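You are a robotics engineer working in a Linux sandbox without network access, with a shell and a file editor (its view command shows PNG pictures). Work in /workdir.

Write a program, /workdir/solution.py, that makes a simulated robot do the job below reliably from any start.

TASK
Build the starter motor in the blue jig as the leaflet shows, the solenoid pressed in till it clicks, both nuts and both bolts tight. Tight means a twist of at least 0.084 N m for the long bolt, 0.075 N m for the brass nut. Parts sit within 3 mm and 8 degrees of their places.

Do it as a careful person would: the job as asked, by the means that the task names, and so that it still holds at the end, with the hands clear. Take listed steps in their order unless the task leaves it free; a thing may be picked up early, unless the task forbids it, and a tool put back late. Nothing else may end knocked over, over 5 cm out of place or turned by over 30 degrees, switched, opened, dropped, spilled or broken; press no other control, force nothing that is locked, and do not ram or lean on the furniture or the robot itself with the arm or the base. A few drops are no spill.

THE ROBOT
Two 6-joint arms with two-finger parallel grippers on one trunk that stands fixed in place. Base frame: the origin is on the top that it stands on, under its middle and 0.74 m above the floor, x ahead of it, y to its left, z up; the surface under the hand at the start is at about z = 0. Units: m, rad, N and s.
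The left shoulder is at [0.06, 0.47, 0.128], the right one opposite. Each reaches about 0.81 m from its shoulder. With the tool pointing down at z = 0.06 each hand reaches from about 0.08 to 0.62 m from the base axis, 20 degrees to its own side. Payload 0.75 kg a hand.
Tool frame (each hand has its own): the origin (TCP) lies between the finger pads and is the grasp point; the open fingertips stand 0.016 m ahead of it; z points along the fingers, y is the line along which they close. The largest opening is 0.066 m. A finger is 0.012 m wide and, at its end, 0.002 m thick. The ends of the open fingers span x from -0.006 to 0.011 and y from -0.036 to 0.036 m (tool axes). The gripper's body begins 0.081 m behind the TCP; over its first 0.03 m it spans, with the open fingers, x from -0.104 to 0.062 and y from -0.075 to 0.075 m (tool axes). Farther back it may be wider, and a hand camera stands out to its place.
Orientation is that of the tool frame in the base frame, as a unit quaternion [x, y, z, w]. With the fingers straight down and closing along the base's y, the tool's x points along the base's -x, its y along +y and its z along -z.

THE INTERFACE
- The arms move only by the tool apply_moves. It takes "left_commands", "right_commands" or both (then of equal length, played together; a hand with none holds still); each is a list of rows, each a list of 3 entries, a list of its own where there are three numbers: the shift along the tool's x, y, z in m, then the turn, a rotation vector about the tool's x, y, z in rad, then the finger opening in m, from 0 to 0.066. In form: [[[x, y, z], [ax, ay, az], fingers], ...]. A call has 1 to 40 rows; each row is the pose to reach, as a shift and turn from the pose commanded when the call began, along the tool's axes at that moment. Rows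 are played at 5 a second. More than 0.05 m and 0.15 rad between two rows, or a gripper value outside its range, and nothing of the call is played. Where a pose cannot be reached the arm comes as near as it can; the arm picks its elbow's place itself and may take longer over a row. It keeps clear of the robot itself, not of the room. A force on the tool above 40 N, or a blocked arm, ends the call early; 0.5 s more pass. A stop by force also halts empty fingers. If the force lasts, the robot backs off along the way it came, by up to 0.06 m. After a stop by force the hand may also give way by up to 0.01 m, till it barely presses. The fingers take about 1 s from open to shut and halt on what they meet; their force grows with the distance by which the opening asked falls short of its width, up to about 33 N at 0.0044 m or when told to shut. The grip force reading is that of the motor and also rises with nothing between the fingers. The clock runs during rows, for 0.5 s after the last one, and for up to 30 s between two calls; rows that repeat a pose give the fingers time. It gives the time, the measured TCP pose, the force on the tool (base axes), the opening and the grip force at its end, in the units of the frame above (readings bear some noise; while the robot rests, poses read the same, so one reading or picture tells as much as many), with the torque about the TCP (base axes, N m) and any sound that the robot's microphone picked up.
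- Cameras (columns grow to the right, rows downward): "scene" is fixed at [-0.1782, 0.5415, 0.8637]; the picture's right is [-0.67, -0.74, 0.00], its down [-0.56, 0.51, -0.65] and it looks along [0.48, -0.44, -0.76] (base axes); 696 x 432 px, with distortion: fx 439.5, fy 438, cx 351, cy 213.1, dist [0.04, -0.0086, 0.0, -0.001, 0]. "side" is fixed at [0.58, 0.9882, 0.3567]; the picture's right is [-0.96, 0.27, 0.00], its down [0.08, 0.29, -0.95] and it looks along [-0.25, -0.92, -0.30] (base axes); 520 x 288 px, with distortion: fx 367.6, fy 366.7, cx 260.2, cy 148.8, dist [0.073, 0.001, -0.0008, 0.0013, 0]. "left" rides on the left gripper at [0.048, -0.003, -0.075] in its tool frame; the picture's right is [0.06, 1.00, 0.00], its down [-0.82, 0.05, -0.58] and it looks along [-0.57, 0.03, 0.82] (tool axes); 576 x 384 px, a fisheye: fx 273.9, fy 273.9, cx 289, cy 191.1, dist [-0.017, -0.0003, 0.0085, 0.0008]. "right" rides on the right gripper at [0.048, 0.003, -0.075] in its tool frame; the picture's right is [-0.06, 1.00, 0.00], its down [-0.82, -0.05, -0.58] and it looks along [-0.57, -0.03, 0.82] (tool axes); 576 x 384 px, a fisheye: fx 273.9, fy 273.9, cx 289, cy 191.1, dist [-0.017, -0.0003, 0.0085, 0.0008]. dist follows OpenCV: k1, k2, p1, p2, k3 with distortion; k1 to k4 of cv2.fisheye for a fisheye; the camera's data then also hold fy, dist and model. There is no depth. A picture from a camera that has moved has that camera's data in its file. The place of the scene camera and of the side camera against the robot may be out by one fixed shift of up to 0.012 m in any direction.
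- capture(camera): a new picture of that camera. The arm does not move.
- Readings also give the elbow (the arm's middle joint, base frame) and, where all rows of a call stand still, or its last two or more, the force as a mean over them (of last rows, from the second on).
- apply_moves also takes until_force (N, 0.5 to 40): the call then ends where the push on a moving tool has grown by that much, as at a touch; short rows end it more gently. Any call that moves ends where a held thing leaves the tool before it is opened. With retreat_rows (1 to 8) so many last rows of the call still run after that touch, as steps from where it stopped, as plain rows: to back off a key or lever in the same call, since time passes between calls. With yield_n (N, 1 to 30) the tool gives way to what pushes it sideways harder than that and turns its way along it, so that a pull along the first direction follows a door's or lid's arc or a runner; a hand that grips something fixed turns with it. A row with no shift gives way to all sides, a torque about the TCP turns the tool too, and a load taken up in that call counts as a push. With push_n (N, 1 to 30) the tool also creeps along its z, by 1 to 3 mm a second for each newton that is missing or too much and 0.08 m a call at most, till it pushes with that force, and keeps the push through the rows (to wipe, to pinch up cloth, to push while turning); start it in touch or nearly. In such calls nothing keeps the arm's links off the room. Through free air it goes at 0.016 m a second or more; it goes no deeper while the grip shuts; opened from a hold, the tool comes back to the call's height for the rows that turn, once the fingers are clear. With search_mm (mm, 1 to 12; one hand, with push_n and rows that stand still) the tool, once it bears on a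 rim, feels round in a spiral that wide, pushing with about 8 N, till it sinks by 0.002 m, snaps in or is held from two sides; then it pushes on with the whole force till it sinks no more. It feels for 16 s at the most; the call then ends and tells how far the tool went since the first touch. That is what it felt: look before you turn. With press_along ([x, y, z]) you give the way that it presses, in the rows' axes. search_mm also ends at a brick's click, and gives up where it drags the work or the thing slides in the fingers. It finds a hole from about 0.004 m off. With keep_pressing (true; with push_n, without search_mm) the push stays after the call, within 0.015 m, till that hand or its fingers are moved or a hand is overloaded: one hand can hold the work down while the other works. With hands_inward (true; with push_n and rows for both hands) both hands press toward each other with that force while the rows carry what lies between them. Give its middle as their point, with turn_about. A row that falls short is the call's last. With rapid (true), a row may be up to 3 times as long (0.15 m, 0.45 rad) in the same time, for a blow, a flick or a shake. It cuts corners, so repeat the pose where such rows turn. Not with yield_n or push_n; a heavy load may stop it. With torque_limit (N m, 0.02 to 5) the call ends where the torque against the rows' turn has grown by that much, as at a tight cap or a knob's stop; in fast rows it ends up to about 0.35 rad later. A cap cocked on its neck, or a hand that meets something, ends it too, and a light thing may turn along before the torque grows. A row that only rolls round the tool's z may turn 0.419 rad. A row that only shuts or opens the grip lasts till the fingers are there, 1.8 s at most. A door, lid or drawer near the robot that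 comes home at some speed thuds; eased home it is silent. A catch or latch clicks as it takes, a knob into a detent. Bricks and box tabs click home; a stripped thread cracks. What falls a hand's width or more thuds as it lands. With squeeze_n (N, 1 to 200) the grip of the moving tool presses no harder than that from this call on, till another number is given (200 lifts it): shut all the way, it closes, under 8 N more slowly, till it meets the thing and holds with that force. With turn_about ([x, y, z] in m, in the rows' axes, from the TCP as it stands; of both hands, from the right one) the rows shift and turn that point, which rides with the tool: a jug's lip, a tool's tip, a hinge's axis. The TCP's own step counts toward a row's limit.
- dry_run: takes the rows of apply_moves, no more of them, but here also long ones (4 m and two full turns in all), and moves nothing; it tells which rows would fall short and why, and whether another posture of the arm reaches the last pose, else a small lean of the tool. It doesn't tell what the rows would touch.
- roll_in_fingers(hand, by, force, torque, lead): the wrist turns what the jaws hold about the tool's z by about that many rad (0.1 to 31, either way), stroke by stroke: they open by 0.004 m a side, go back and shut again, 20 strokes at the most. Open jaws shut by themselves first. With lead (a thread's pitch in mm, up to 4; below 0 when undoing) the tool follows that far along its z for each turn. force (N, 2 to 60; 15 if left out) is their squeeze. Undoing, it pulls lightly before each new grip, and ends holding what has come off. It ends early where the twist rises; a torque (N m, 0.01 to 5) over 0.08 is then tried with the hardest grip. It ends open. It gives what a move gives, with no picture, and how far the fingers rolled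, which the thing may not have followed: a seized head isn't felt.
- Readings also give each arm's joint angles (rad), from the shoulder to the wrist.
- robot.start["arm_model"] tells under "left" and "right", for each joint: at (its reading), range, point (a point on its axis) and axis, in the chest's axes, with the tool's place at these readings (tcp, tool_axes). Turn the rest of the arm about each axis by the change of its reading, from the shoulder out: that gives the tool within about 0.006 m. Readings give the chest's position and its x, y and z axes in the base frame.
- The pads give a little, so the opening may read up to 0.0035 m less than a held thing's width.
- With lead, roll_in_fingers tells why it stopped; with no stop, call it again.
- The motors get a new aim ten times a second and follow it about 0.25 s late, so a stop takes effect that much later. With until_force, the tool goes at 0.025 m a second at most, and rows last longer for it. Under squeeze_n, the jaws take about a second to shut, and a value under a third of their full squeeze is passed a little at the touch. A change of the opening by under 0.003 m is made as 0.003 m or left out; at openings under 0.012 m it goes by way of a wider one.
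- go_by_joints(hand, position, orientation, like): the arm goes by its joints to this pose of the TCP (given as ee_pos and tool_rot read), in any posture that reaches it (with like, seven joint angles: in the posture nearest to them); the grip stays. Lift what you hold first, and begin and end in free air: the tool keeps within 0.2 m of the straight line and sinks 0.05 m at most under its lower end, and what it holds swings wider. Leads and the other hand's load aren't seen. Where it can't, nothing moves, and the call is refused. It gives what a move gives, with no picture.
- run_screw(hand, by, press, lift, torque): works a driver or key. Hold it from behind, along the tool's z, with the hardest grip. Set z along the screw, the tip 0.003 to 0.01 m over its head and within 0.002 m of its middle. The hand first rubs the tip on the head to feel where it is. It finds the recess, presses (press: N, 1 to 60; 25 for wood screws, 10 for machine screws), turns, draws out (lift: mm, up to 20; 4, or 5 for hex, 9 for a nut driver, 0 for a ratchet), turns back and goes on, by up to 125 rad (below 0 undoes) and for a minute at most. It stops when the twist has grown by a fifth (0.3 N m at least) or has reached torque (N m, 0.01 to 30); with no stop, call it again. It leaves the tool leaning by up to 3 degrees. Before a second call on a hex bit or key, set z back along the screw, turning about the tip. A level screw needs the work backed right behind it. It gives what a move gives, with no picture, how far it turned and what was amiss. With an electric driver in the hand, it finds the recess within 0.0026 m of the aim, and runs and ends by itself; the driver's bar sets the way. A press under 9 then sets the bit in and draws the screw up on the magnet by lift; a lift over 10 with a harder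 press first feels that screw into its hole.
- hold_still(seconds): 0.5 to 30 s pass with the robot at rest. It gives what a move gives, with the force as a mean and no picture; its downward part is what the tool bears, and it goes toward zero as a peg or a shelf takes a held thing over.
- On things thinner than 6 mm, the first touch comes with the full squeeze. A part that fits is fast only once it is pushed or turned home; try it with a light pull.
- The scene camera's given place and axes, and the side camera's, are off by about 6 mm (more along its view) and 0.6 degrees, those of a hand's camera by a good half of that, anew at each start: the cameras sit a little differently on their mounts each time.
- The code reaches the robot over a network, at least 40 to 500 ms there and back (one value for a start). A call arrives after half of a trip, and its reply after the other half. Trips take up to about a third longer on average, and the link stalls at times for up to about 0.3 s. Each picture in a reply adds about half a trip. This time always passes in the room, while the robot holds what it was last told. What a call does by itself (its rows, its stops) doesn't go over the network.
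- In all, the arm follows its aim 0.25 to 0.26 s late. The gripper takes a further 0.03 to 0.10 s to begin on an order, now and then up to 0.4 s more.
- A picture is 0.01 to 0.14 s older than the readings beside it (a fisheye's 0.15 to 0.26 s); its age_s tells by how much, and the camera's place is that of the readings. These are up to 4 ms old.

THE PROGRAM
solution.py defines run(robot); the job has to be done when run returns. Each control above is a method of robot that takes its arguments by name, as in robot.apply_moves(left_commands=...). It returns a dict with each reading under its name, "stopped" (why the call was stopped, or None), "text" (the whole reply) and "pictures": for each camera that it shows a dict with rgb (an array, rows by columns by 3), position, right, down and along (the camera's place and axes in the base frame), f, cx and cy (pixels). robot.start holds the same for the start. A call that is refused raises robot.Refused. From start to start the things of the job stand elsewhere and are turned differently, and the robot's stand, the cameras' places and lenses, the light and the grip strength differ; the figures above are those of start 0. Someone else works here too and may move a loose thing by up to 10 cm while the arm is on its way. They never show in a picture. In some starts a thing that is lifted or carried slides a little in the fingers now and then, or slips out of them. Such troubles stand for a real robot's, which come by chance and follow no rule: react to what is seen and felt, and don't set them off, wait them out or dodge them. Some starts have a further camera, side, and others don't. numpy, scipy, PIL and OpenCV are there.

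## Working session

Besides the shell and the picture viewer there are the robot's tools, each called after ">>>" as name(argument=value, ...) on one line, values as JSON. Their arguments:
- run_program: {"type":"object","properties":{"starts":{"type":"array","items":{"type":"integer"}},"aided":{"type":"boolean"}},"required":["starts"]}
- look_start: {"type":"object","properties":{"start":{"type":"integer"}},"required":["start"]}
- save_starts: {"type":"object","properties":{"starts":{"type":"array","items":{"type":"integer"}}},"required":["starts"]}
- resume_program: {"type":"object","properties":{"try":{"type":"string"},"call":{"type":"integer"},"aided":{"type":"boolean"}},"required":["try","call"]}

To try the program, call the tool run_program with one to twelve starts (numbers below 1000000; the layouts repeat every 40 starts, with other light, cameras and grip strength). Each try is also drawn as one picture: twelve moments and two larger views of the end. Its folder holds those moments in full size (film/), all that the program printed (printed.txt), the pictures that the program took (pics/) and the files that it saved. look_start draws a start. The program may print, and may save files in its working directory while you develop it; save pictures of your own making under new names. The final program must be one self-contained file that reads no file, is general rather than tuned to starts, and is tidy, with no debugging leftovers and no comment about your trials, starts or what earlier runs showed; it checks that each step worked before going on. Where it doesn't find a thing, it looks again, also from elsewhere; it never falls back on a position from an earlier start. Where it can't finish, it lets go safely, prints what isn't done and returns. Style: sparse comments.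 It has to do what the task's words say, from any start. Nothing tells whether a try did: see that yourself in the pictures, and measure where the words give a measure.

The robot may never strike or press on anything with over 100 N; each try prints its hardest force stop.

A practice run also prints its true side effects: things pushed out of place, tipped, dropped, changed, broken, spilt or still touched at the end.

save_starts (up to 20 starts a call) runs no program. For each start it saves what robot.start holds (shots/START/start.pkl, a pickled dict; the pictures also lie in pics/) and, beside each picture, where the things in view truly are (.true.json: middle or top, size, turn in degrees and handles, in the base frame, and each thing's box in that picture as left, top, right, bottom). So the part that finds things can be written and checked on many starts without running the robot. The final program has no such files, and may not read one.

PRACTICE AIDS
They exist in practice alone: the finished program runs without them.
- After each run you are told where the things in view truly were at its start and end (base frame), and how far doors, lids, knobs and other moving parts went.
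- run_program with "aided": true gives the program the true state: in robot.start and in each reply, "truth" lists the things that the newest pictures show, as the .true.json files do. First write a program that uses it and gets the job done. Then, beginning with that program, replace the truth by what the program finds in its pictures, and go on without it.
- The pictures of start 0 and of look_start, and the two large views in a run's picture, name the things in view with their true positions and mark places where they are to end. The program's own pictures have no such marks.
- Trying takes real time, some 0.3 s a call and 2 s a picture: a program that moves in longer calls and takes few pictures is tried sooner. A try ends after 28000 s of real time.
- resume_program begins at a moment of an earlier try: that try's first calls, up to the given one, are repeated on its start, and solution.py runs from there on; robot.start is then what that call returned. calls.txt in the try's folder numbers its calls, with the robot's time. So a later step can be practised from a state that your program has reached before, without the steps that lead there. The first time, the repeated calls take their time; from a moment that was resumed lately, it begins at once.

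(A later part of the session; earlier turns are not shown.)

```bash
cd /workdir; cat src/k_survey.py src/l_job.py; cat dev/hook.py dev/x8.py dev/go.sh dev/off.py dev/lg.sh dev/sm.py
```

```text
# ---------------------------------------------------------------- finding the parts

WAYS_OF_LOOKING = (-EZ, unit((-0.3, 0.6, -1)))


def view_of(room, arm, target, distances=(0.3, 0.34), rises=(55, 65, 77, 89), way=-EZ):
    """Brings the hand's camera to the target, looking along this way if it can; gives a list of one view or none."""
    q, frames = viewpoints(arm, target, distances, rises, 0.15)
    cost = 0.5 * np.abs((q - arm.q) * [1, 1, 1, 1, 1, 0.5]).max(1) - np.minimum(slack(q) / 0.2, 1)
    q = q[np.argsort(cost + 8 * np.linalg.norm(frames[:, :3, 3] - target, axis=1) - 3 * frames[:, :3, 2] @ way)]
    if len(q):
        room.make_way(arm, q[:1])
    if arm.opening < OPEN:
        room.rise(arm)
        arm.set_fingers(OPEN)
    if not room.visit(arm, q):
        return []
    arm.forget()
    return [View(arm)]


def look_round(room, arm, way=-EZ):
    """Views of the arm's half of the bench."""
    targets = [(0.1, 0.2), (0.18, 0.08), (0.3, 0.12), (0.43, 0.07), (0.46, 0.2), (0.58, 0.27), (0.58, 0.44), (0.45, 0.54),
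               (0.42, 0.37), (0.3, 0.54), (0.28, 0.4), (0.27, 0.26), (0.14, 0.31)]
    views = [view for x, y in targets for view in view_of(room, arm, np.array([x, y * arm.side, 0]), way=way)]
    room.park(arm)
    return views


def nearest_view(room, target, **wishes):
    """A view from the hand on the target's side or, failing that, from the other one."""
    for arm in sorted(room.arms, key=lambda arm: -arm.side * target[1]):
        if not arm.held and (views := view_of(room, arm, target, **wishes)):
            return views
    return []


def find_leaflet(room, jig):
    """Fits the leaflet, which stands behind the jig and before the wall."""
    behind = jig.T @ rz(np.pi / 2)
    room.wall = np.r_[behind[:3, 0], behind[:3, 0] @ behind[:3, 3] + 0.405]
    picture = Picture(room.robot.capture(camera='scene')['pictures']['scene'])
    leaflet = Guess(behind @ shift(0.22, -0.02), (0.012, 0.04, 0.002), (0.003, 0.003, 0.03))
    sights = [Sight(picture, [picture.given], shape_of('leaflet'), [leaflet])]
    hunt(sights, leaflet, 10000)
    fit(sights, [leaflet])
    log('leaflet', tw(inv(behind) @ leaflet.T), sights[0].match())
    return Thing('leaflet', leaflet.T)


def wake(room):
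    """Calibrates both arms at the jig; gives the views taken for that."""
    views = []
    for arm in room.arms:
        arm.find_aim()
        calibrate_mount(arm, room)
    for arm in room.arms:
        room.park(arm)
    jig = find_jig(room)
    room.things += [jig, find_leaflet(room, jig)]
    for arm in room.arms:
        calibrate_arm(room, arm, jig, views)
        room.park(arm)
    return views


def survey(room, names):
    """Finds these things, looking over the bench again from another side while any is missing."""
    views = wake(room)
    room.things += [Thing(name, shift(0.5), lost=True) for name in names]
    for way in WAYS_OF_LOOKING:
        for arm in room.arms:
            views += look_round(room, arm, way * (1, arm.side, 1))
        recognise(room, views)
        room.learn(views)
        if not any(t.lost for t in room.things):
            break
    for thing in room.things:
        if thing.name in TURNED and not thing.lost:
            find_turn(room, views, thing)
    room.floor = 0.0


def search(room, thing, way):
    """Looks for a lost thing round its last place, then farther off, then all over the bench."""
    views, last = [], np.clip(thing.middle, (0.12, -0.55, 0), (0.6, 0.55, 0))
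    for arm in room.arms:
        room.rise(arm)
    for radius, count in ((0.07, 3), (0.16, 6), (None, 0)):
        for angle in range(count):
            views += nearest_view(room, last + (*polar(radius, 360 * angle / count), 0), way=way)
        for arm in room.arms * (not count):
            views += look_round(room, arm, way * (1, arm.side, 1))
        with contextlib.suppress(Trouble):
            recognise(room, views)
        if not thing.lost:
            return


def examine(room, thing):
    """Looks at a part from close by, from two sides, unless it plainly stands as it was found."""
    plain = lean_of(thing.T) < 0.1 and not PARTS[thing.name].keyed and thing.name not in TURNED
    if thing.examined or plain:
        return
    views, axis = [], heading(thing.T[:3, 2] if lean_of(thing.T) > 0.5 else -thing.middle)
    for angle in (-50, 50):
        way = -unit((*polar(1, axis / DEG + angle), 1.3))
        views += nearest_view(room, thing.middle, distances=(0.19, 0.23), rises=(45, 55, 70), way=way)
    if views:
        before = thing.T
        adjust(room, views)
        if thing.name in TURNED:
            find_turn(room, views, thing)
        seen = agreement(settle(room, views, thing, 0.001, 0.03))
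        log('examine', thing.name, len(views), tw(inv(before) @ thing.T), seen, lean_of(thing.T) / DEG)
        if seen < 0.3:
            thing.T, thing.lost = before, True
            raise Trouble(f"the {thing.name} isn't where it was")
    thing.examined = True


# ---------------------------------------------------------------- the job

def seats():
    """The leaflet's steps."""
    return [
        Seat('nose', 'jig', (0, 0, 42.9), [19]),
        Seat('pinion', 'nose', (0, 0, -22.8), [97], drop=24),
        Seat('ring', 'nose', (0, 0, 55.6), [17], hides=['pinion']),
        Seat('carrier', 'nose', (0, 0, -1.1), [88, 66], drop=24),
        *[Seat('planet', 'carrier', (*pin, 64.7), [21], drop=9) for pin in PLANET_PINS],
        Seat('bearing', 'nose', (0, 0, 77.6), [9], slop=1.5, hides=['carrier', 'planet']),
        Seat('armature', 'nose', (0, 0, 63.6), [31]),
        Seat('barrel', 'nose', (0, 0, 67.6), [122, 26], hides=['ring', 'bearing']),
        Seat('plunger', 'nose', (*SIDE_BORE, 41.2), [31], drop=12),
        Seat('solenoid', 'nose', (*SIDE_BORE, 62), [31, 11], hides=['plunger']),
        Seat('brushes', 'nose', (0, 0, 157.6), [36, 20]),
        Seat('nut', 'solenoid', (*STUDS[0], 89.8), [14], drop=9),
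        Seat('nut', 'solenoid', (*STUDS[1], 87), [16.8], drop=9),
        Seat('cover', 'nose', (0, 0, 157.4), [33, 15], hides=['armature']),
        *[Seat('bolt', 'nose', (*ear, 63.9), [123, 7], slop=2.8, through='cover') for ear in EARS]]


class Job:
    def __init__(self, robot):
        self.room, self.todo = Room(robot), []
        self.fitter = Fitter(self.room)
        *parts, one, other = seats()
        for seat in parts:
            after = {'solenoid': ['click'], 'nut': ['tighten']}.get(seat.name, [])
            self.todo += [(action, seat) for action in ['place', *after]]
        self.todo += [('place', one), ('place', other), ('snug', other), ('tighten', one), ('tighten', other)]

    def work(self):
        if not self.room.things:
            survey(self.room, ['rack', 'pad', 'stand', *(seat.name for seat in seats())])
        while self.todo:
            action, seat = self.todo[0]
            checkpoint(self, action + ' ' + seat.name)
            getattr(self, action)(seat)
            self.todo.pop(0)

    def loose(self, seat):
        """The part to take next; one that has got lost is looked for first."""
        things = [t for t in self.room.named(seat.name) if not t.seated]
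        thing = min(things, key=lambda t: (not t.lost, norm(t.middle - seat.on.middle)))
        if thing.lost and norm((thing.middle - seat.at(0)[:3, 3])[:2]) < 0.04:
            self.fitter.look_into(thing, seat)
        for way in WAYS_OF_LOOKING:
            if thing.lost:
                search(self.room, thing, way)
        return thing

    def carry(self, thing, seat, failed):
        """Takes a part to its seat or, where it has to be taken anew for that, to a free spot on the bench."""
        fitter = self.fitter
        examine(self.room, thing)
        plan = Plan(self.room, thing, seat)
        arm, k, way, direct = plan.pick(failed)
        failed.append((arm, k))
        fitter.take(arm, thing, plan.part.tools[k], plan.part.widths[k], *way)
        for _ in range(2 * direct):
            arm.forget()
            if way := plan.way_in(arm):
                try:
                    fitter.insert(arm, seat, *way)
                    fitter.inspect(thing, seat)
                    return
                except Trouble as trouble:
                    log('TROUBLE in insert', trouble)
                    if not arm.held:
                        raise
                    fitter.withdraw(arm)
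        fitter.set_down(arm, plan)
        failed.clear()

    def empty_hands(self, seat):
        for arm in self.room.arms:
            if arm.held:
                self.fitter.withdraw(arm)
                self.fitter.set_down(arm, Plan(self.room, arm.held, seat))

    def place(self, seat):
        seat.find_in(self.room)
        failed, reason = [], "it didn't stay there"
        for _ in range(12):
            try:
                self.empty_hands(seat)
                thing = self.loose(seat)
                if thing.lost:
                    reason = "it wasn't found"
                    break
                if not thing.seated:
                    self.carry(thing, seat, failed)
                if thing.seated:
                    seat.thing = thing
                    for other in self.room.things:
                        other.covered |= other.name in seat.hides
                    return
            except Trouble as trouble:
                reason = trouble
                log('TROUBLE', trouble)
                dev_trouble(self)
        raise Trouble(f"the {seat.name} couldn't be put in its place: {reason}")

    def click(self, seat):
        for _ in range(3):
            with contextlib.suppress(Trouble):
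                if self.fitter.click_in(seat.thing, seat.on):
                    seat.thing.T = shift(z=seat.at(-0.0012)[2, 3] - seat.thing.T[2, 3]) @ seat.thing.T
                    return
        raise Trouble("the solenoid didn't click")

    def snug(self, seat):
        """Leaves a bolt just short of home, so that the cover stays level while the other one is tightened."""
        self.tighten(seat, 0.0018)

    def tighten(self, seat, short=None):
        """Runs a screw home; one whose thread hasn't caught is put on anew."""
        for _ in range(4):
            try:
                screwing = Screwing(self.fitter, seat)
                if screwing.run(short):
                    return
                if screwing.height > ENGAGED - 0.001:
                    seat.thing.seated = False
                    self.place(seat)
            except Trouble as trouble:
                log('TROUBLE', trouble)
        raise Trouble(f"a {seat.name} didn't run home")

    def clear_away(self):
        """Sets down what is still held and takes both hands away."""
        for _ in range(2):
            with contextlib.suppress(Trouble):
                if self.todo:
                    self.empty_hands(self.todo[0][1])
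        for arm in self.room.arms:
            with contextlib.suppress(Trouble):
                if arm.held:
                    self.fitter.lower(arm, lambda z, T=arm.part: shift(z=z - T[2, 3]) @ T, 0)
                    self.fitter.let_go(arm, 0.01)
                self.room.rise(arm)
            with contextlib.suppress(Trouble):
                self.room.park(arm)


def run(robot):
    job = Job(robot)
    try:
        job.work()
        print('The starter motor is built.')
    except Trouble as trouble:
        print(f'Stopped: {trouble}. Not done:', ', '.join(f'{action} {seat.name}' for action, seat in job.todo))
    finally:
        job.clear_away()


# ---- dev hooks
import pickle, time, os, sys, io, traceback
np.set_printoptions(precision=1, suppress=True, linewidth=170)
import collections
NAMES=collections.defaultdict(str,{'nose casting':'nose','pinion clutch':'pinion','ring gear':'ring','planet carrier':'carrier','planet gear':'planet','bearing plate':'bearing','armature':'armature','magnet barrel':'barrel','solenoid plunger':'plunger','brush plate':'brushes','brush cover':'cover','new solenoid':'solenoid','long bolt':'bolt','brass nut':'nut','square block':'pad','bolt block':'stand'})
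class Dev: calls=0; t0=time.time(); simt=0; truth=[]; n=0; wait=0; log=None; pics=True; met=set(); all={}
def log(*a):
    if Dev.log is None: Dev.log=open('log.txt','a')
    print(f'[{Dev.calls} {Dev.simt:.0f}s]',*[f'{x:.2f}' if isinstance(x,float) else x for x in a],file=Dev.log,flush=True)
def tw(T): x=untwist(T); return np.r_[x[:3]/MM,x[3:]/DEG]
class Proxy:
    def __init__(s,r): s._r=r; s.start=r.start; s.Refused=r.Refused; Dev.truth=r.start.get('truth',[])
    def __getattr__(s,n):
        f=getattr(s._r,n)
        def g(**k):
            t=time.time(); r=f(**k); Dev.wait+=time.time()-t; Dev.calls+=1; Dev.simt=r.get('time',Dev.simt)
            if r.get('truth'):
                Dev.truth=r['truth']
                for t in Dev.truth:
                    Dev.all[t['name'],tuple(t['centre'])]=t
                    if t['name'] not in Dev.met: Dev.met.add(t['name']); open('met.txt','a').write(str(t)+'\n')
            odd=[l for l in r['text'].split('\n') if not l.startswith(('left_','right_','time','chest','left ','right ','stops so far')) and l.strip()]
            if r['stopped'] or (odd and n!='capture'): log('  reply',n,r['stopped'],' | '.join(odd)[:400])
            return r
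        return g
class Pk(pickle.Pickler):
    def persistent_id(s,o):
        if isinstance(o,Proxy): return 'robot'
        if isinstance(o,Shape): return next(n[5:] for n in list(globals()) if n.startswith('make_') and n[5:] in Dev.shapes and shape_of(n[5:]) is o)
        if isinstance(o,type) and o.__name__ in globals() and globals()[o.__name__] is o and o.__module__==Arm.__module__: return 'class:'+o.__name__
Dev.shapes={n[5:] for n in list(globals()) if n.startswith('make_') and n!='make_way'}
def checkpoint(obj,tag):
    with open(f'state_{Dev.calls}.pkl','wb') as f: Pk(f).dump((obj,Dev.calls))
    log('CHECKPOINT',tag,Dev.calls,f'real {time.time()-Dev.t0:.0f} wait {Dev.wait:.0f} cpu {time.process_time():.0f}')
def restore(path,robot):
    u=pickle.Unpickler(open(path,'rb')); 
    class U(pickle.Unpickler):
        def persistent_load(s,k): return robot if k=='robot' else globals()[k[6:]] if k.startswith('class:') else shape_of(k)
    obj,Dev.calls=U(open(path,'rb')).load(); return obj
def overlay(sights,tag):
    pics={}
    for s in sights: pics.setdefault(id(s.picture),[]).append(s)
    Dev.n+=1; out=[]
    for ss in pics.values():
        pic=ss[0].picture; im=cv2.resize((255*(pic.rgb/255.)**0.75).astype(np.uint8),None,fx=2,fy=2,interpolation=cv2.INTER_CUBIC)
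        for s in ss:
            if len(s.k)<1: continue
            uv=((pic.pixels(apply(s.relative(),s.shape.points[s.k]))+0.25)*2).round().astype(int); uv=uv[((uv>=0)&(uv<pic.size*2-1)).all(1)]
            c=(255,0,0) if any(isinstance(l,Guess) for l in s.place) else (0,255,0)
            im[uv[:,1],uv[:,0]]=c; im[uv[:,1],uv[:,0]+1]=c; im[uv[:,1]+1,uv[:,0]]=c
        out.append(im[:768,:1152])
    if out: os.makedirs('ov',exist_ok=True); cv2.imwrite(f'ov/{Dev.calls:04d}_{Dev.n}{tag}.jpg',np.hstack(out)[:,:,::-1],[1,88])
_fit=fit
def fit(sights,guesses,*a,**k):
    _fit(sights,guesses,*a,**k)
    if Dev.pics: overlay(sights,'')
_learn=Room.learn
def learn(self,views):
    _learn(self,views); r=np.array([tw(inv(v.arm.frames(v.q)[-1])@v.tool.T) for v in views]); log('learn',len(views),np.sqrt((r**2).mean(0)),'trunk',tw(twist(self.errors[36:]))[[0,1,5]])
Room.learn=learn
def truepose(t):
    sh=shape_of(NAMES[t['name']]); R=rz(t['yaw']*DEG)
    if t['name']=='brush plate': R=R@turn(-t['tilt']*DEG*np.cross(EZ,unit((*EYE,0))))
    return pose(t['centre'])@R@pose(-sh.middle)

_route=Room.route
def route(self,arm,goal,level,*a):
    t=time.process_time(); p=_route(self,arm,goal,level,*a)
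    if arm.held: T=arm.frames(p)[-1]@arm.grip; log('route',level,len(p),'tilt',float(np.arccos(np.clip(T[:,2,2],-1,1)).max()/DEG),arm.q,goal,time.process_time()-t)
    return p
Room.route=route

WEIGH=True
def weigh(arm,T):
    if not WEIGH or PARTS[arm.held.name].weight<1: return
    fs=[]
    for z in (0.03,0.0,0.03,0.0): arm.go(shift(z=z)@T,0.06); fs.append(arm.force[2])
    log('weigh',arm.held.name,np.array(fs),np.mean(fs))

def dev_screw(s): return [(t['centre'][2],t['yaw']) for t in Dev.truth if NAMES[t['name']]==s.name and norm(t['centre']-s.middle)<0.016]

def dev_true(room,thing,T):
    n=[t for t in Dev.truth if t['name']=='nose casting']; mine=room.named('nose')
    if n and mine and mine[0].seated: Dev.off=mine[0].middle-n[0]['centre']
    m=apply(T,thing.shape.middle)-getattr(Dev,'off',0)
    return [('est-true',(m-t['centre'])/MM,t['tilt'],round(lean_of(T)/DEG,1)) for t in Dev.truth if NAMES[t['name']]==thing.name and norm(t['centre']-m)<0.02]
Dev.tried=[]

RESUME=None; PRE=''; STOP=0; MAXTROUBLE=99; MAXTIME=3600; SKIP=True
import resource
class Halt(Exception): pass
def dev_trouble(job):
    Dev.troubles=getattr(Dev,'troubles',0)+1
    if Dev.troubles>MAXTROUBLE or Dev.simt>MAXTIME: raise Halt()
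def quiet(f):
    def g(*a,**k):
        was,Dev.pics=Dev.pics,False
        try: return f(*a,**k)
        finally: Dev.pics=was
    return g
survey,recognise,find_turn=quiet(survey),quiet(recognise),quiet(find_turn)
def work(job):
    if not job.room.things: survey(job.room,['rack','pad','stand',*(seat.name for seat in seats())])
    skipped=[]
    while len(job.todo)>STOP:
        action,seat=job.todo[0]; checkpoint(job,f'{action} {seat.name} rss {resource.getrusage(0).ru_maxrss//1000}')
        try: getattr(job,action)(seat)
        except Halt: raise
        except Exception as t:
            print('FAILED',action,seat.name,'at',Dev.calls,t); log('FAILED',action,seat.name,t)
            if not isinstance(t,Trouble): traceback.print_exc(file=sys.stdout)
            if not SKIP or seat.name in ('nose','carrier','solenoid','cover') and action=='place' or Dev.simt>MAXTIME: raise Trouble('dev')
            job.empty_hands(seat); skipped.append(seat)
            job.todo=[job.todo[0]]+[x for x in job.todo[1:] if x[1] is not seat or action!='place']
        job.todo.pop(0)
        log('TRUTH',[(t['name'],t['centre'],t['yaw'],t['tilt']) for t in Dev.truth if NAMES[t['name']] in (seat.name,seat.socket.name)])
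    checkpoint(job,'end')
def run(robot):
    robot=Proxy(robot)
    try:
        job=restore(RESUME,robot) if RESUME else Job(robot)
        room=job.room; exec(PRE)
        try: work(job); print('built',round(Dev.simt))
        except (Trouble,Halt) as t: print('stopped',t,round(Dev.simt),len(job.todo))
        if not STOP: job.clear_away()
    except Exception: traceback.print_exc(file=sys.stdout)
#!/bin/bash
# go.sh RUN CALL extra-python files...
echo -e "\nRESUME=$( [ "$1" = - ] && echo None || echo "'$(ls -d /workdir/runs/$1* | head -1)/state_$2.pkl'")\n$3" > /workdir/dev/opt.py
shift 3; python3 /workdir/dev/build.py hook.py "$@" opt.py; python3 -c "import ast;ast.parse(open('/workdir/solution.py').read())"
import sys,os,glob
sys.path.insert(0,'/workdir/dev')
exec(open('/workdir/dev/lib.py').read())
os.chdir('/workdir/tmp')
exec(open('/workdir/dev/hook.py').read())
log=lambda *a: print(*[f'{x:.2f}' if isinstance(x,float) else x for x in a])
def load(run,call): return restore(glob.glob(f'/workdir/runs/{run}*/state_{call}.pkl')[0],None)
#!/bin/bash
# lg.sh RUN_START from to [grep]
awk -v a=$2 -v b=$3 '{c=substr($1,2)+0; if($1~/^\[/) on=(c>=a&&c<=b); if(on) print}' /workdir/runs/$1/log.txt | grep -v 'None stops so far: [0-9]*, the hardest at [0-9]* N$' | grep -E "${4:-.}" | sed -E 's/\[ +/[/g; s/ +/ /g; s/np.float64//g' | cut -c1-${W:-190}
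import sys,glob,re
for d in sorted(glob.glob(f'/workdir/runs/{sys.argv[1]}*')):
    out=[];last=None;n=0;cp=''
    try: L=open(d+'/log.txt').read().split('\n')
    except Exception: continue
    for l in L:
        m=re.match(r'\[(\d+) (\d+)s\] (CHECKPOINT|TROUBLE|FAILED)\s(.*)',l)
        if not m: continue
        c,t,k,r=m.groups()
        if k=='CHECKPOINT': w=r.split(); out.append(f' {w[0][0]}:{w[1][:4]}@{c}'); cp=f'{t}s '+' '.join(w[2:]); last=None
        elif k=='FAILED': out.append(' FAILED')
        else:
            r=r.replace('the ','').replace('in insert','I')[:30]
            if r!=last: out.append(f' [{c} {r}]')
            last=r
    print('==',d.split('/')[-1],cp); print(''.join(out)[:int(sys.argv[2]) if len(sys.argv)>2 else 1100])
```

```bash
cd /workdir; cat src/k_find.py; cat dev/ed.py dev/tpl.py dev/ov.py dev/crop.py
```

```text
# ---------------------------------------------------------------- telling parts from the bench

TONES = np.array([[0.3, 0.5, 0.2], [1, 0, -1], [-0.5, 1, -0.5]], 'f4')
# Swatches of each stuff: log brightness, red over blue and greenness, all against the bench's.
SWATCHES = {
    DARK: [(-0.5, -0.29, 0), (-0.9, -0.3, 0), (-1.6, -0.25, 0), (-0.65, 0.01, 0), (-1.3, 0.03, 0.01)],
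    STEEL: [(0.5, -0.35, 0.01), (0.1, -0.35, 0.01), (-0.5, -0.3, 0.02), (-0.4, 0, -0.01)],
    BRASS: [(0.2, 0.2, 0.14), (0, 0.45, 0.24), (-0.3, 0.73, 0.32)],
    COPPER: [(0.1, 0.35, -0.01), (-0.3, 0.4, -0.02), (-0.7, 0.6, -0.03)],
    CREAM: [(0.35, -0.21, 0.06), (0.05, -0.15, 0.07)],
    BLUE: [(-0.1, -0.7, -0.04), (-0.3, -1.1, -0.03), (-0.8, -1, 0)],
    WOOD: [(0.3, 0.16, 0.06), (0.2, 0.1, 0.08), (-0.45, 0.36, 0.07)],
    GOLD: [(0.6, -0.21, 0.05), (0.3, -0.08, 0.11), (-0.1, -0.04, 0.11), (-0.5, 0.22, 0.1)],
    OLIVE: [(-0.1, 0.35, 0.16), (-0.5, 0.35, 0.15), (-0.8, 0.46, 0.17)],
    WHITE: [(0.5, -0.38, 0), (0.25, -0.42, -0.01)]}
SHADES = np.array([0.08, 0.04, 0.0125], 'f4')
CELL = 0.005


def bell(x, spread):
    return np.exp(-0.5 * ((x / np.float32(spread)) ** 2).sum(-1)) / np.float32(np.prod(spread))


@functools.cache
def likelihoods():
    """For every step of colour, its log likelihood on the bare bench and on each stuff."""
    tones = ((np.indices((64, 64, 64)).reshape(3, -1).T - 40) * SHADES + (0, 0.32, 0.1)).astype('f4')
    bench = sum(bell(tones - (-0.15 * n, 0.02 * n, 0), np.multiply((0.07, 0.03, 0.01), 1 + 0.2 * n)) * 0.2 ** n for n in range(5))
    stuffs = [np.mean([bell(tones - swatch, (0.24, 0.07, 0.02) + np.abs(swatch) * (0.05, 0.2, 0.2)) for swatch in swatches], 0)
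              for swatches in SWATCHES.values()]
    return np.log(np.array([bench, *stuffs], 'f4').T + 12)


class Patchwork:
    """A view at half size: its colours, where its rays meet the bench, and the bench's own colour there."""

    def __init__(self, room, view):
        picture, self.view = view.picture, view
        self.tones = cv2.transform(np.log(cv2.resize(picture.rgb, None, fx=0.5, fy=0.5, interpolation=cv2.INTER_AREA) + np.float32(6)), TONES)
        pixels = np.moveaxis(np.mgrid[0.5:picture.size[1]:2, 0.5:picture.size[0]:2][::-1], 0, -1)
        camera, other = Sight.product(view.camera), room.other(view.arm)
        self.eye, self.rays = camera[:3, 3], (picture.rays(pixels) @ camera[:3, :3].T).astype('f4')
        reach = self.eye[2] / np.maximum(-self.rays[..., 2], 0.2)
        self.ground = self.eye + reach[..., None] * self.rays
        self.open = picture.shows(pixels) & (self.rays[..., 2] < -0.2)
        for *centre, radius in np.r_[room.posts, room.balls(other, other.q), room.balls(view.arm, view.q)[:len(UPPER_ARM) + 3]]:
            along = self.rays @ (centre - self.eye)
            depth = np.sqrt(np.maximum(along ** 2 - norm(centre - self.eye) ** 2 + radius ** 2, 0))
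            self.open &= (depth == 0) | (along < 0) | (along - depth > reach)
        self.open &= ~self.under(room.named('leaflet')[0])
        inner = self.open & (np.abs(self.ground - room.named('jig')[0].middle) < (0.35, 0.55, 1)).all(-1)
        self.usual = np.median(self.tones[inner if inner.any() else self.open], 0)
        self.bench = np.broadcast_to(self.usual, self.tones.shape)
        for spread in ((0.5, 0.12, 0.04), (0.25, 0.08, 0.03), (0.15, 0.06, 0.02), (0.12, 0.05, 0.02)):
            weight = (self.open * bell(self.tones - self.bench, spread) * np.prod(spread))[..., None]
            sums = np.concatenate([weight * (self.tones - self.usual), weight], -1).astype('f4')
            sums = cv2.resize(cv2.GaussianBlur(cv2.resize(sums, None, fx=0.25, fy=0.25, interpolation=cv2.INTER_AREA), (0, 0), 3.5), None, fx=4, fy=4)
            self.bench = self.usual + sums[..., :3] / (sums[..., 3:] + 0.003)

    def under(self, thing):
        """The pixels that a known thing covers, with a rim."""
        ray, covered = thing.middle - self.eye, np.zeros(self.open.shape, np.uint8)
        k = self.open & (self.rays @ unit(ray) > np.sqrt(max(0, 1 - (thing.shape.radius / norm(ray)) ** 2)))
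        back = inv(thing.T)
        covered[k] = thing.shape.hides(apply(back, self.ground[k]), apply(back, self.eye))
        return cv2.dilate(covered, np.ones((5, 5))) > 0

    def evidence(self, things):
        """For each pixel, its weight and the weighted evidence for each stuff, beyond what the known things explain."""
        steps = np.clip((self.tones - self.bench - (0, 0.32, 0.1)) / SHADES + 40.5, 0, 63).astype(int)
        odds = likelihoods()[steps @ (4096, 64, 1)]
        known, covered = odds[..., 0].copy(), np.zeros(self.open.shape, bool)
        for thing in things:
            k = self.under(thing)
            known[k], covered[k] = np.maximum(known[k], odds[k][:, np.unique(thing.shape.skin_stuff)].max(1)), True
        odds = np.clip(odds - known[..., None], np.where(covered, 0, -3)[..., None].astype('f4'), 3)
        odds[..., 0] = 1
        return odds * (self.open * np.where(covered, 0.4, 1).astype('f4'))[..., None]


class Template:
    """A shape at rest, as points that show from above, each with its stuff."""

    def __init__(self, name, rest, yaws, doubt):
        self.name, self.rest, self.doubt = name, rest, doubt
        self.turns = spin(2, np.arange(yaws) * 2 * np.pi / yaws)
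        shape, weights = shape_of(name), 0
        for way in unit([EZ, *(np.r_[polar(0.6, a), 1] for a in range(0, 360, 60))]) @ rest[:3, :3]:
            seen = ~shape.hides(shape.skin + 1.5 * shape.cell * shape.skin_normals, shape.centre + 0.3 * way)
            weights = weights + seen * np.maximum(shape.skin_normals @ way, 0)
        k = np.searchsorted(np.cumsum(weights), (np.arange(100) + 0.5) / 100 * weights.sum())
        self.points, self.stuffs = apply(rest, shape.skin[k] - 0.001 * shape.skin_normals[k]), shape.skin_stuff[k]
        self.size = len(thinned(apply(rest, shape.skin) * (1, 1, 0), 0.004)) ** 0.5


@functools.cache
def templates(name):
    """The ways in which a thing may lie."""
    shape = shape_of(name)
    turns = {'nose': 36, 'brushes': 16, 'cover': 16, 'rack': 48, 'pad': 24, 'stand': 24}.get(name, 1)
    found = [Template(name, shape.resting(EZ), turns, 0)] * (name != 'bolt')
    if name in PARTS:
        for up in (EX, -EZ, -EX, EY, -EY)[:1 if name == 'bolt' else 5 if PARTS[name].keyed else 2]:
            rest = shape.resting(up)
            if all(rest[2, :3] @ other.rest[2, :3] < 0.9 for other in found):
                found.append(Template(name, rest, *((turns, 0.5) if lean_of(rest) > 2.9 else (24, 0.15))))
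    return found


class Volume:
    """The evidence for each stuff in every cell of the space over the bench."""

    def __init__(self, room, views):
        self.origin, size = np.array([-0.08, -0.75, 0]), (170, 300)
        self.things = [t for t in room.things if not (t.lost or t.covered or t.name == 'leaflet')]
        self.cells = np.zeros((*size, 28, 11), 'f4')
        for view in views:
            patchwork = Patchwork(room, view)
            evidence, back = patchwork.evidence(self.things), inv(Sight.product(view.camera))
            middle = np.clip((np.median(patchwork.ground[patchwork.open], 0) - self.origin)[:2] // CELL, 0, size).astype(int)
            part = tuple(slice(max(m - 65, 0), min(m + 65, n)) for m, n in zip(middle, size))
            ground = apply(back, np.moveaxis(np.mgrid[(*part, slice(1))], 0, -1)[:, :, 0] * CELL + self.origin)
            for level in range(self.cells.shape[2]):
                points = (ground + level * CELL * back[:3, 2]).astype('f4')
                pixels = (view.picture.pixels(points) / 2 - 0.25).astype('f4')
                weight = np.minimum(0.09 / (points * points).sum(-1, keepdims=True), 1) ** 1.5
                self.cells[(*part, level)] += weight * cv2.remap(evidence, pixels, None, cv2.INTER_LINEAR)
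        for row in self.cells:
            row /= row[..., :1] + 0.3
        best = self.cells[..., 1:].max(-1)
        patches, _ = ndimage.label(ndimage.binary_opening(best[..., 0] < -1.5, iterations=2))
        bare = np.isin(patches, np.flatnonzero(np.bincount(patches.ravel()) > 400)[1:])
        if not bare.any():
            raise Trouble("the bench isn't in view")
        bench = cv2.fillConvexPoly(np.zeros(size, np.uint8), cv2.convexHull(np.argwhere(bare)[:, ::-1]), 1)
        sites = np.argwhere(ndimage.binary_erosion(bench, iterations=2) & ndimage.binary_dilation(best.max(-1) > 0.3))
        self.sites = np.c_[sites * CELL + self.origin[:2], np.zeros(len(sites))]
        self.sites = self.sites[(np.linalg.norm(self.sites[:, None] - room.posts[:, :3], axis=-1) > room.posts[:, 3] - 0.01).all(1)]
        for thing in self.things:
            for _ in range(15 * (thing.name in ('jig', 'rack', 'pad'))):
                solid = thing.shape.distance(apply(inv(thing.T), self.sites + 0.002 * EZ), 0.001) < 0
                self.sites[solid, 2] += 0.004

    def mean(self, template, T):
        """The mean evidence for the template's thing at this pose."""
        cells = (apply(T @ inv(template.rest), template.points) - self.origin) / CELL
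        return ndimage.map_coordinates(self.cells, [*cells.T, template.stuffs], order=1, mode='nearest').mean()

    def search(self, template):
        """The mean evidence for the template at each site, and the best turn there."""
        strides, flat = np.array(self.cells.strides[:3]) // self.cells.itemsize, self.cells.ravel()
        starts = np.round((self.sites - self.origin) / CELL).astype(int) @ strides
        offsets = np.round(apply(template.turns, template.points) / CELL).astype(int) @ strides + template.stuffs
        scores = np.array([sum(flat.take(starts + offset, mode='clip') for offset in row) / len(row) for row in offsets])
        return scores.max(0), scores.argmax(0)


def best_views(views, thing, count):
    """The views that show most of a thing."""
    def worth(view):
        points = apply(inv(Sight.product(view.camera)) @ thing.T, thing.shape.skin[:60])
        return view.picture.shows(view.picture.pixels(points)).mean() ** 2 / norm(points.mean(0)) ** 2

    return [view for view in sorted(views, key=worth, reverse=True)[:count] if worth(view) > 0.5]


def settle(room, views, thing, place=0.004, twirl=0.15, lean=0.03):
    """Fits a thing that is roughly placed to the edges in the views; gives its sights."""
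    guess = Guess(thing.T, (place, place, 0.0015 + 0.02 * lean), (lean, lean, twirl), thing.shape.middle)
    sights = sights_of(room, best_views(views, thing, 4), [thing], {thing: [guess]})
    nudges = [Guess(s.view.tool.T, 0.001, 0.002) for s in sights]
    for s, nudge in zip(sights, nudges):
        s.camera = [nudge, s.view.arm.mount]
    for _ in range(1 if lean < 0.1 else 3):
        hunt(sights, guess, 1600)
    fit(sights, [guess, *nudges], (2, 1.5, 1, 0.7))
    thing.T = guess.T
    return sights


def credit(sights):
    """The agreement, less where other things hide most of what should be seen."""
    whole = sum(len(outline(s.picture, s.shape, s.relative())) for s in sights)
    return agreement(sights) * min(1, 2.5 * sum(len(s.k) for s in sights) / (whole + 1))


def touches(room, thing, gap):
    skin = apply(thing.T, thing.shape.skin[:300])
    return any(t.shape.distance(apply(inv(t.T), skin), gap).min() < gap for t in room.things
               if t is not thing and not t.lost and norm(t.middle - thing.middle) < t.shape.radius + thing.shape.radius + gap)


def stand_up(room, thing):
    """Puts a thing that stands free and nearly upright on the bench exactly so."""
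    if lean_of(thing.T) < 0.2 and thing.T[2, 3] < 0.0025 and not touches(room, thing, 0.002):
        level = pose(axes=upright(thing.T)[:3, :3])
        thing.T = shift(*(thing.middle - apply(level, thing.shape.middle))[:2]) @ level


def clashes(thing, other):
    """Whether two things would have to reach into each other."""
    if norm(thing.middle - other.middle) > thing.shape.radius + other.shape.radius:
        return False
    small, large = sorted((thing, other), key=lambda t: t.shape.radius)
    points = apply(small.T, small.shape.skin[:300])
    away = large.shape.distance(apply(inv(large.T), points), 0.02)
    if large.name not in PARTS:
        return (away < (0.015 if large.name == 'leaflet' else -0.003)).mean() > 0.25
    rim = ConvexHull(apply(large.T, large.shape.skin)[:, :2]).equations
    return (away < 0.002).mean() > 0.2 or ((points[:, :2] @ rim[:, :2].T + rim[:, 2]).max(1) < 0).mean() > 0.5


def identify(room, views, missing):
    """Finds as many of the missing things as the views show, the surest first; gives those found."""
    volume, found = Volume(room, views), []
    kinds = [template for name in sorted({t.name for t in missing}) for template in templates(name)]
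    means, turns = (np.array(table) for table in zip(*map(volume.search, kinds)))
    worth = np.array([kind.size * (1 - kind.doubt) for kind in kinds])
    hopes, checked = (means + 0.3) * (means > 0) * worth[:, None], []
    for _ in range(400):
        wanted = {t.name: t for t in missing if t not in found}
        hopes[[kind.name not in wanted for kind in kinds]] = 0
        checked = [c for c in checked if c[1].name in wanted and not any(clashes(c[1], t) for t in found[-1:])]
        score, best = max(checked, key=lambda c: c[0], default=(0, None))
        if score > hopes.max(initial=0):
            thing = wanted[best.name]
            thing.T, thing.lost, thing.examined = best.T, False, False
            found.append(thing)
            log('found', thing.name, score, best.note, thing.middle / MM, lean_of(thing.T) / DEG)
            checked = [c for c in checked if c[1] is not best]
            hopes[:, cKDTree(apply(thing.T, thing.shape.skin)[:, :2]).query(volume.sites[:, :2])[0] < 0.004 * (thing.name in PARTS)] = 0
            continue
        if not hopes.any():
            break
        k, site = np.unravel_index(hopes.argmax(), hopes.shape)
        kind, place = kinds[k], volume.sites[site]
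        thing = Thing(kind.name, pose(place) @ kind.turns[turns[k, site]] @ kind.rest)
        hopes[k, np.linalg.norm(volume.sites - place, axis=1) < 0.5 * thing.shape.radius + 0.008] = 0
        if not any(clashes(thing, t) for t in room.things if not t.lost):
            edges, mean = credit(settle(room, views, thing)), volume.mean(kind, thing.T)
            if kind.name in PARTS and edges < 0.5 < mean and touches(room, thing, 0.006):
                leaning = Thing(kind.name, thing.T)
                if (better := credit(settle(room, views, leaning, 0.005, 0.2, 0.2))) > edges + 0.08:
                    thing, edges, mean = leaning, better, volume.mean(kind, leaning.T)
            thing.note = np.array([edges * 10, mean])
            Dev.tried.append((thing.name, thing.T, edges, mean, kind.size))
            if edges > 0.36 and mean > 0.1:
                checked.append((mean * worth[k] * min(1, (edges - 0.25) / 0.45), thing))
    return found


def adjust(room, views):
    """Fits the loose things and the views' hands together."""
    things = [t for t in room.things if not (t.lost or t.seated) and t.name not in ('jig', 'leaflet')]
    guesses = {t: [Guess(t.T, (0.004, 0.004, 0.0005), (0.02, 0.02, 0.05), t.shape.middle)] for t in things}
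    built = [t for t in room.things if t.name == 'jig' or t.seated and not t.covered]
    sights = sights_of(room, views, [*built, *things], guesses)
    fit(sights, [*(chain[0] for chain in guesses.values()), *(view.tool for view in views)], (2.5, 2, 1.5, 1, 0.7))
    for thing in things:
        thing.T = guesses[thing][0].T
        stand_up(room, thing)


def find_bolts(room, views, missing):
    """Looks for the missing bolts in the holes of their stand."""
    for stand, x in itertools.product(room.named('stand'), (-0.022, 0.022)):
        bolt, lost = Thing('bolt', stand.T @ shift(x, 0, 0.004)), [t for t in missing if t.name == 'bolt' and t.lost]
        taken = any(norm(t.middle - bolt.middle) < 0.02 for t in room.named('bolt') if not t.lost)
        if lost and not stand.lost and not taken and (edges := agreement(settle(room, views, bolt, 0.002, 0.4))) > 0.36:
            lost[0].T, lost[0].lost = bolt.T, False
            log('bolt', edges, tw(inv(stand.T) @ bolt.T))


TURNED = ('carrier', 'solenoid', 'cover')
TIERS = (['rack', 'pad', 'stand', 'nose'],
         ['barrel', 'solenoid', 'cover', 'brushes', 'ring', 'bearing', 'armature', 'pinion', 'carrier'],
         ['plunger', 'planet', 'nut', 'bolt'])


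def recognise(room, views):
    """Looks for all that is lost in these views, the large things first."""
    for tier in TIERS:
        find_bolts(room, views, [t for t in room.things if t.name in tier])
        missing = [t for t in room.things if t.lost and t.name in tier]
        if missing and identify(room, views, missing):
            adjust(room, views)


def find_turn(room, views, thing):
    """Tries a thing that looks much the same all round at every turn about its own axis."""
    start, trials = thing.T, []
    for angle in np.arange(8 if thing.name == 'carrier' else 24) * 15 * DEG:
        thing.T = start @ rz(angle)
        trials.append((support(settle(room, views, thing, 0.001, 0.12, 0.02 if lean_of(start) < 0.5 else 0.09)), thing.T))
    thing.T = max(trials, key=lambda trial: trial[0])[1]
    log('turn', thing.name, (np.array([t[0] for t in trials]) * 1000).astype(int))
class Ed:
    def __init__(s,n): s.p='/workdir/src/'+n; s.s=open(s.p).read()
    def __enter__(s): return s
    def __exit__(s,t,*a):
        if t is None: open(s.p,'w').write(s.s)
    def rep(s,a,b,n=1):
        assert s.s.count(a)==n,(s.s.count(a),a)
        s.s=s.s.replace(a,b)
    def span(s,a,b,new):
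        i=s.s.index(a); j=s.s.index(b,i+1) if b else len(s.s)
        s.s=s.s[:i]+new+s.s[j:]
import re
TPL='/workdir/dev/models.tpl'
def parse():
    t=open(TPL).read(); vals={}; n=[0]; owner={}
    parts=re.split('«(.*?)»',t); keys=[]
    cur='-'
    for i in range(1,len(parts),2):
        m=re.findall(r'def make_(\w+)',parts[i-1]); cur=m[-1] if m else cur
        s=parts[i]
        if '=' in s: k,v=s.split('='); vals[k]=float(v); keys.append((k,'def'))
        elif re.match(r'-?\d',s): n[0]+=1; k=f'{cur}.{n[0]}'; vals[k]=float(s); keys.append((k,'anon'))
        else: k=s; keys.append((s,'use'))
        owner.setdefault(k,set()).add(cur)
    return parts,keys,vals,owner
def render(parts,keys,vals,digits=6,template=False):
    out=list(parts)
    for i,(k,kind) in zip(range(1,len(parts),2),keys):
        v=f'{round(vals[k],digits):.10g}'
        out[i]=v if not template else '«'+{'def':f'{k}={v}','anon':v,'use':k}[kind]+'»'
    return ''.join(out)
def write(parts,keys,vals):
    open(TPL,'w').write(render(parts,keys,vals,2,True)); open('/workdir/src/c_models.py','w').write(render(parts,keys,vals,1))
if __name__=='__main__':
    p,k,v,o=parse(); write(p,k,v); print(len(v))
import sys,glob,cv2,numpy as np
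# usage: ov.py run cols scale crop(x0,y0,x1,y1 or -) prefixes...
run,cols,sc,crop=sys.argv[1],int(sys.argv[2]),float(sys.argv[3]),sys.argv[4]
d=sorted(glob.glob(f'/workdir/runs/{run}*'))[0]; fs=sorted(glob.glob(d+'/ov/*.jpg'),key=lambda f:int(f.split('_')[-1].split('.')[0])); ims=[]
for p in sys.argv[5:]:
    c=[f for f in fs if int(f.split('/')[-1][:4])==int(p)]
    if not c: print('none',p); continue
    im=cv2.imread(c[-1])
    for k in range(0,im.shape[1],1152):
        x=im[:,k:k+1152]
        if crop!='-': a=list(map(int,crop.split(','))); x=x[a[1]:a[3],a[0]:a[2]]
        x=cv2.resize(x,None,fx=sc,fy=sc,interpolation=cv2.INTER_AREA if sc<1 else cv2.INTER_CUBIC); cv2.putText(x,p,(3,14),0,0.5,(0,255,255),1); ims.append(x)
h=max(i.shape[0] for i in ims); w=max(i.shape[1] for i in ims); out=np.zeros((-(-len(ims)//cols)*h,cols*w,3),np.uint8)
for k,i in enumerate(ims): out[k//cols*h:k//cols*h+i.shape[0],k%cols*w:k%cols*w+i.shape[1]]=i
cv2.imwrite('/workdir/tmp/o.png',out)
import sys,glob,cv2,numpy as np
# crop.py cols scale x0,y0,x1,y1 run:call:side ...
cols,sc,b=int(sys.argv[1]),float(sys.argv[2]),list(map(int,sys.argv[3].split(','))); ims=[]
for a in sys.argv[4:]:
    r,c,s=a.split(':'); fs=sorted(glob.glob(f'/workdir/runs/{r}/pics/*_{s}.png'),key=lambda f:abs(int(f.split('/')[-1].split('_')[0])-int(c)+0.1))
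    im=(255*(cv2.imread(fs[0])/255.)**0.65).astype(np.uint8); x=cv2.resize(im[b[1]:b[3],b[0]:b[2]],None,fx=sc,fy=sc,interpolation=cv2.INTER_CUBIC)
    cv2.putText(x,r[-2:]+' '+fs[0].split('/')[-1][:-4],(3,14),0,0.5,(0,255,255),1); ims.append(x)
h,w=ims[0].shape[:2]; out=np.zeros((-(-len(ims)//cols)*h,cols*w,3),np.uint8)
for k,i in enumerate(ims): out[k//cols*h:k//cols*h+i.shape[0],k%cols*w:k%cols*w+i.shape[1]]=i
cv2.imwrite('/workdir/tmp/o.png',out)
```

```bash
cd /workdir; grep -h "reply" runs/052*/log.txt | sed -E 's/^\[[0-9]+ [0-9]+s\] +reply //; s/[0-9.-]+/N/g' | cut -c1-210 | sort | uniq -c | sort -rn | head -24; grep -h -B7 -A3 "True" runs/052_start45/log.txt | grep -E "tighten|stroke|reply" | cut -c1-150 | head -24
```

```text
   1879 apply_moves None stops so far: N, the hardest at N N
   1333 apply_moves None stops so far: N
     17 go_by_joints None stops so far: N, the hardest at N N
     14 apply_moves stopped in row N (right hand): the torque grew by the amount asked; the commanded pose is now the measured one stopped in row N (right hand): the torque grew by the amount asked; the commanded pose 
     11 apply_moves stopped in row N (left hand): the torque grew by the amount asked; the commanded pose is now the measured one stops so far: N | stopped in row N (left hand): the torque grew by the amount asked; the
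     10 apply_moves stopped in row N (left hand): the held thing left the tool; the commanded pose is now the measured one stopped in row N (left hand): the held thing left the tool; the commanded pose is now the measu
      9 apply_moves stopped in row N (right hand): the torque grew by the amount asked; the commanded pose is now the measured one stops so far: N, the hardest at N N | stopped in row N (right hand): the torque grew by
      8 apply_moves stopped in row N (right hand): the held thing left the tool; the commanded pose is now the measured one stopped in row N (right hand): the held thing left the tool; the commanded pose is now the mea
      8 apply_moves stopped in row N (right hand): the force on the tool passed its limit at N N (the readings are from after the stop); the commanded pose is now the measured one stops so far: N, the hardest at N N | 
      7 go_by_joints None stops so far: N
      4 apply_moves stopped in row N (left hand): the arm was blocked (hand on something outside); the commanded pose is now the measured one stops so far: N | stopped in row N (left hand): the arm was blocked (hand on
      4 apply_moves None heard: snap
      3 apply_moves stopped in row N (left hand): the force on the tool passed its limit at N N (the readings are from after the stop); the commanded pose is now the measured one stops so far: N, the hardest at N N | s
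      3 apply_moves None heard: thud
      2 apply_moves stopped in row N (right hand): the held thing left the tool; the commanded pose is now the measured one stops so far: N, the hardest at N N | stopped in row N (right hand): the held thing left the t
      2 apply_moves stopped in row N (left hand): the held thing left the tool; the commanded pose is now the measured one stops so far: N | stopped in row N (left hand): the held thing left the tool; the commanded pos
      2 apply_moves None heard: thud | stops so far: N, the hardest at N N
      1 go_by_joints stopped (right hand): the force on the tool passed its limit at N N (the readings are from after the stop); the commanded pose is now the measured one stops so far: N, the hardest at N N | stopped 
      1 apply_moves stopped in row N (right hand): the held thing left the tool; the commanded pose is now the measured one stops so far: N | stopped in row N (right hand): the held thing left the tool; the commanded p
      1 apply_moves stopped in row N (right hand): the held thing left the tool; the commanded pose is now the measured one heard: thud | stops so far: N | stopped in row N (right hand): the held thing left the tool; t
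      1 apply_moves stopped in row N (right hand): the held thing left the tool; the commanded pose is now the measured one heard: thud | stopped in row N (right hand): the held thing left the tool; the commanded pose 
      1 apply_moves None heard: thud | stops so far: N
      1 apply_moves None heard: snap | stops so far: N, the hardest at N N
      1 apply_moves None heard: pop
[366 559s]   reply apply_moves stopped in row 1 (left hand): the held thing left the tool; the commanded pose is now the measured one stopped in row 1
[390 594s]   reply apply_moves stopped in row 1 (right hand): the held thing left the tool; the commanded pose is now the measured one stopped in row 
[711 1014s]   reply apply_moves stopped in row 5 (right hand): the force on the tool passed its limit at 40 N (the readings are from after the stop); 
[712 1017s]   reply apply_moves None stops so far: 1, the hardest at 40 N
[714 1018s]   reply go_by_joints None stops so far: 1, the hardest at 40 N
[715 1021s]   reply apply_moves None stops so far: 1, the hardest at 40 N
[717 1022s]   reply apply_moves None stops so far: 1, the hardest at 40 N
[718 1024s]   reply apply_moves None stops so far: 1, the hardest at 40 N
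[726 1032s]   reply apply_moves None stops so far: 1, the hardest at 40 N
[727 1034s]   reply apply_moves None stops so far: 1, the hardest at 40 N
[729 1036s]   reply apply_moves None stops so far: 1, the hardest at 40 N
[730 1039s]   reply apply_moves None stops so far: 1, the hardest at 40 N
[731 1042s]   reply apply_moves None stops so far: 1, the hardest at 40 N
[732 1044s]   reply apply_moves None stops so far: 1, the hardest at 40 N
[751 1062s]   reply apply_moves None stops so far: 1, the hardest at 40 N
[752 1064s]   reply apply_moves None stops so far: 1, the hardest at 40 N
[753 1066s]   reply apply_moves None stops so far: 1, the hardest at 40 N
[756 1069s]   reply go_by_joints None stops so far: 1, the hardest at 40 N
[757 1072s]   reply apply_moves None stops so far: 1, the hardest at 40 N
[758 1073s]   reply apply_moves None stops so far: 1, the hardest at 40 N
[764 1083s]   reply apply_moves None stops so far: 1, the hardest at 40 N
[765 1084s]   reply apply_moves None stops so far: 1, the hardest at 40 N
[766 1086s]   reply apply_moves None stops so far: 1, the hardest at 40 N
[768 1091s]   reply apply_moves None stops so far: 1, the hardest at 40 N
```

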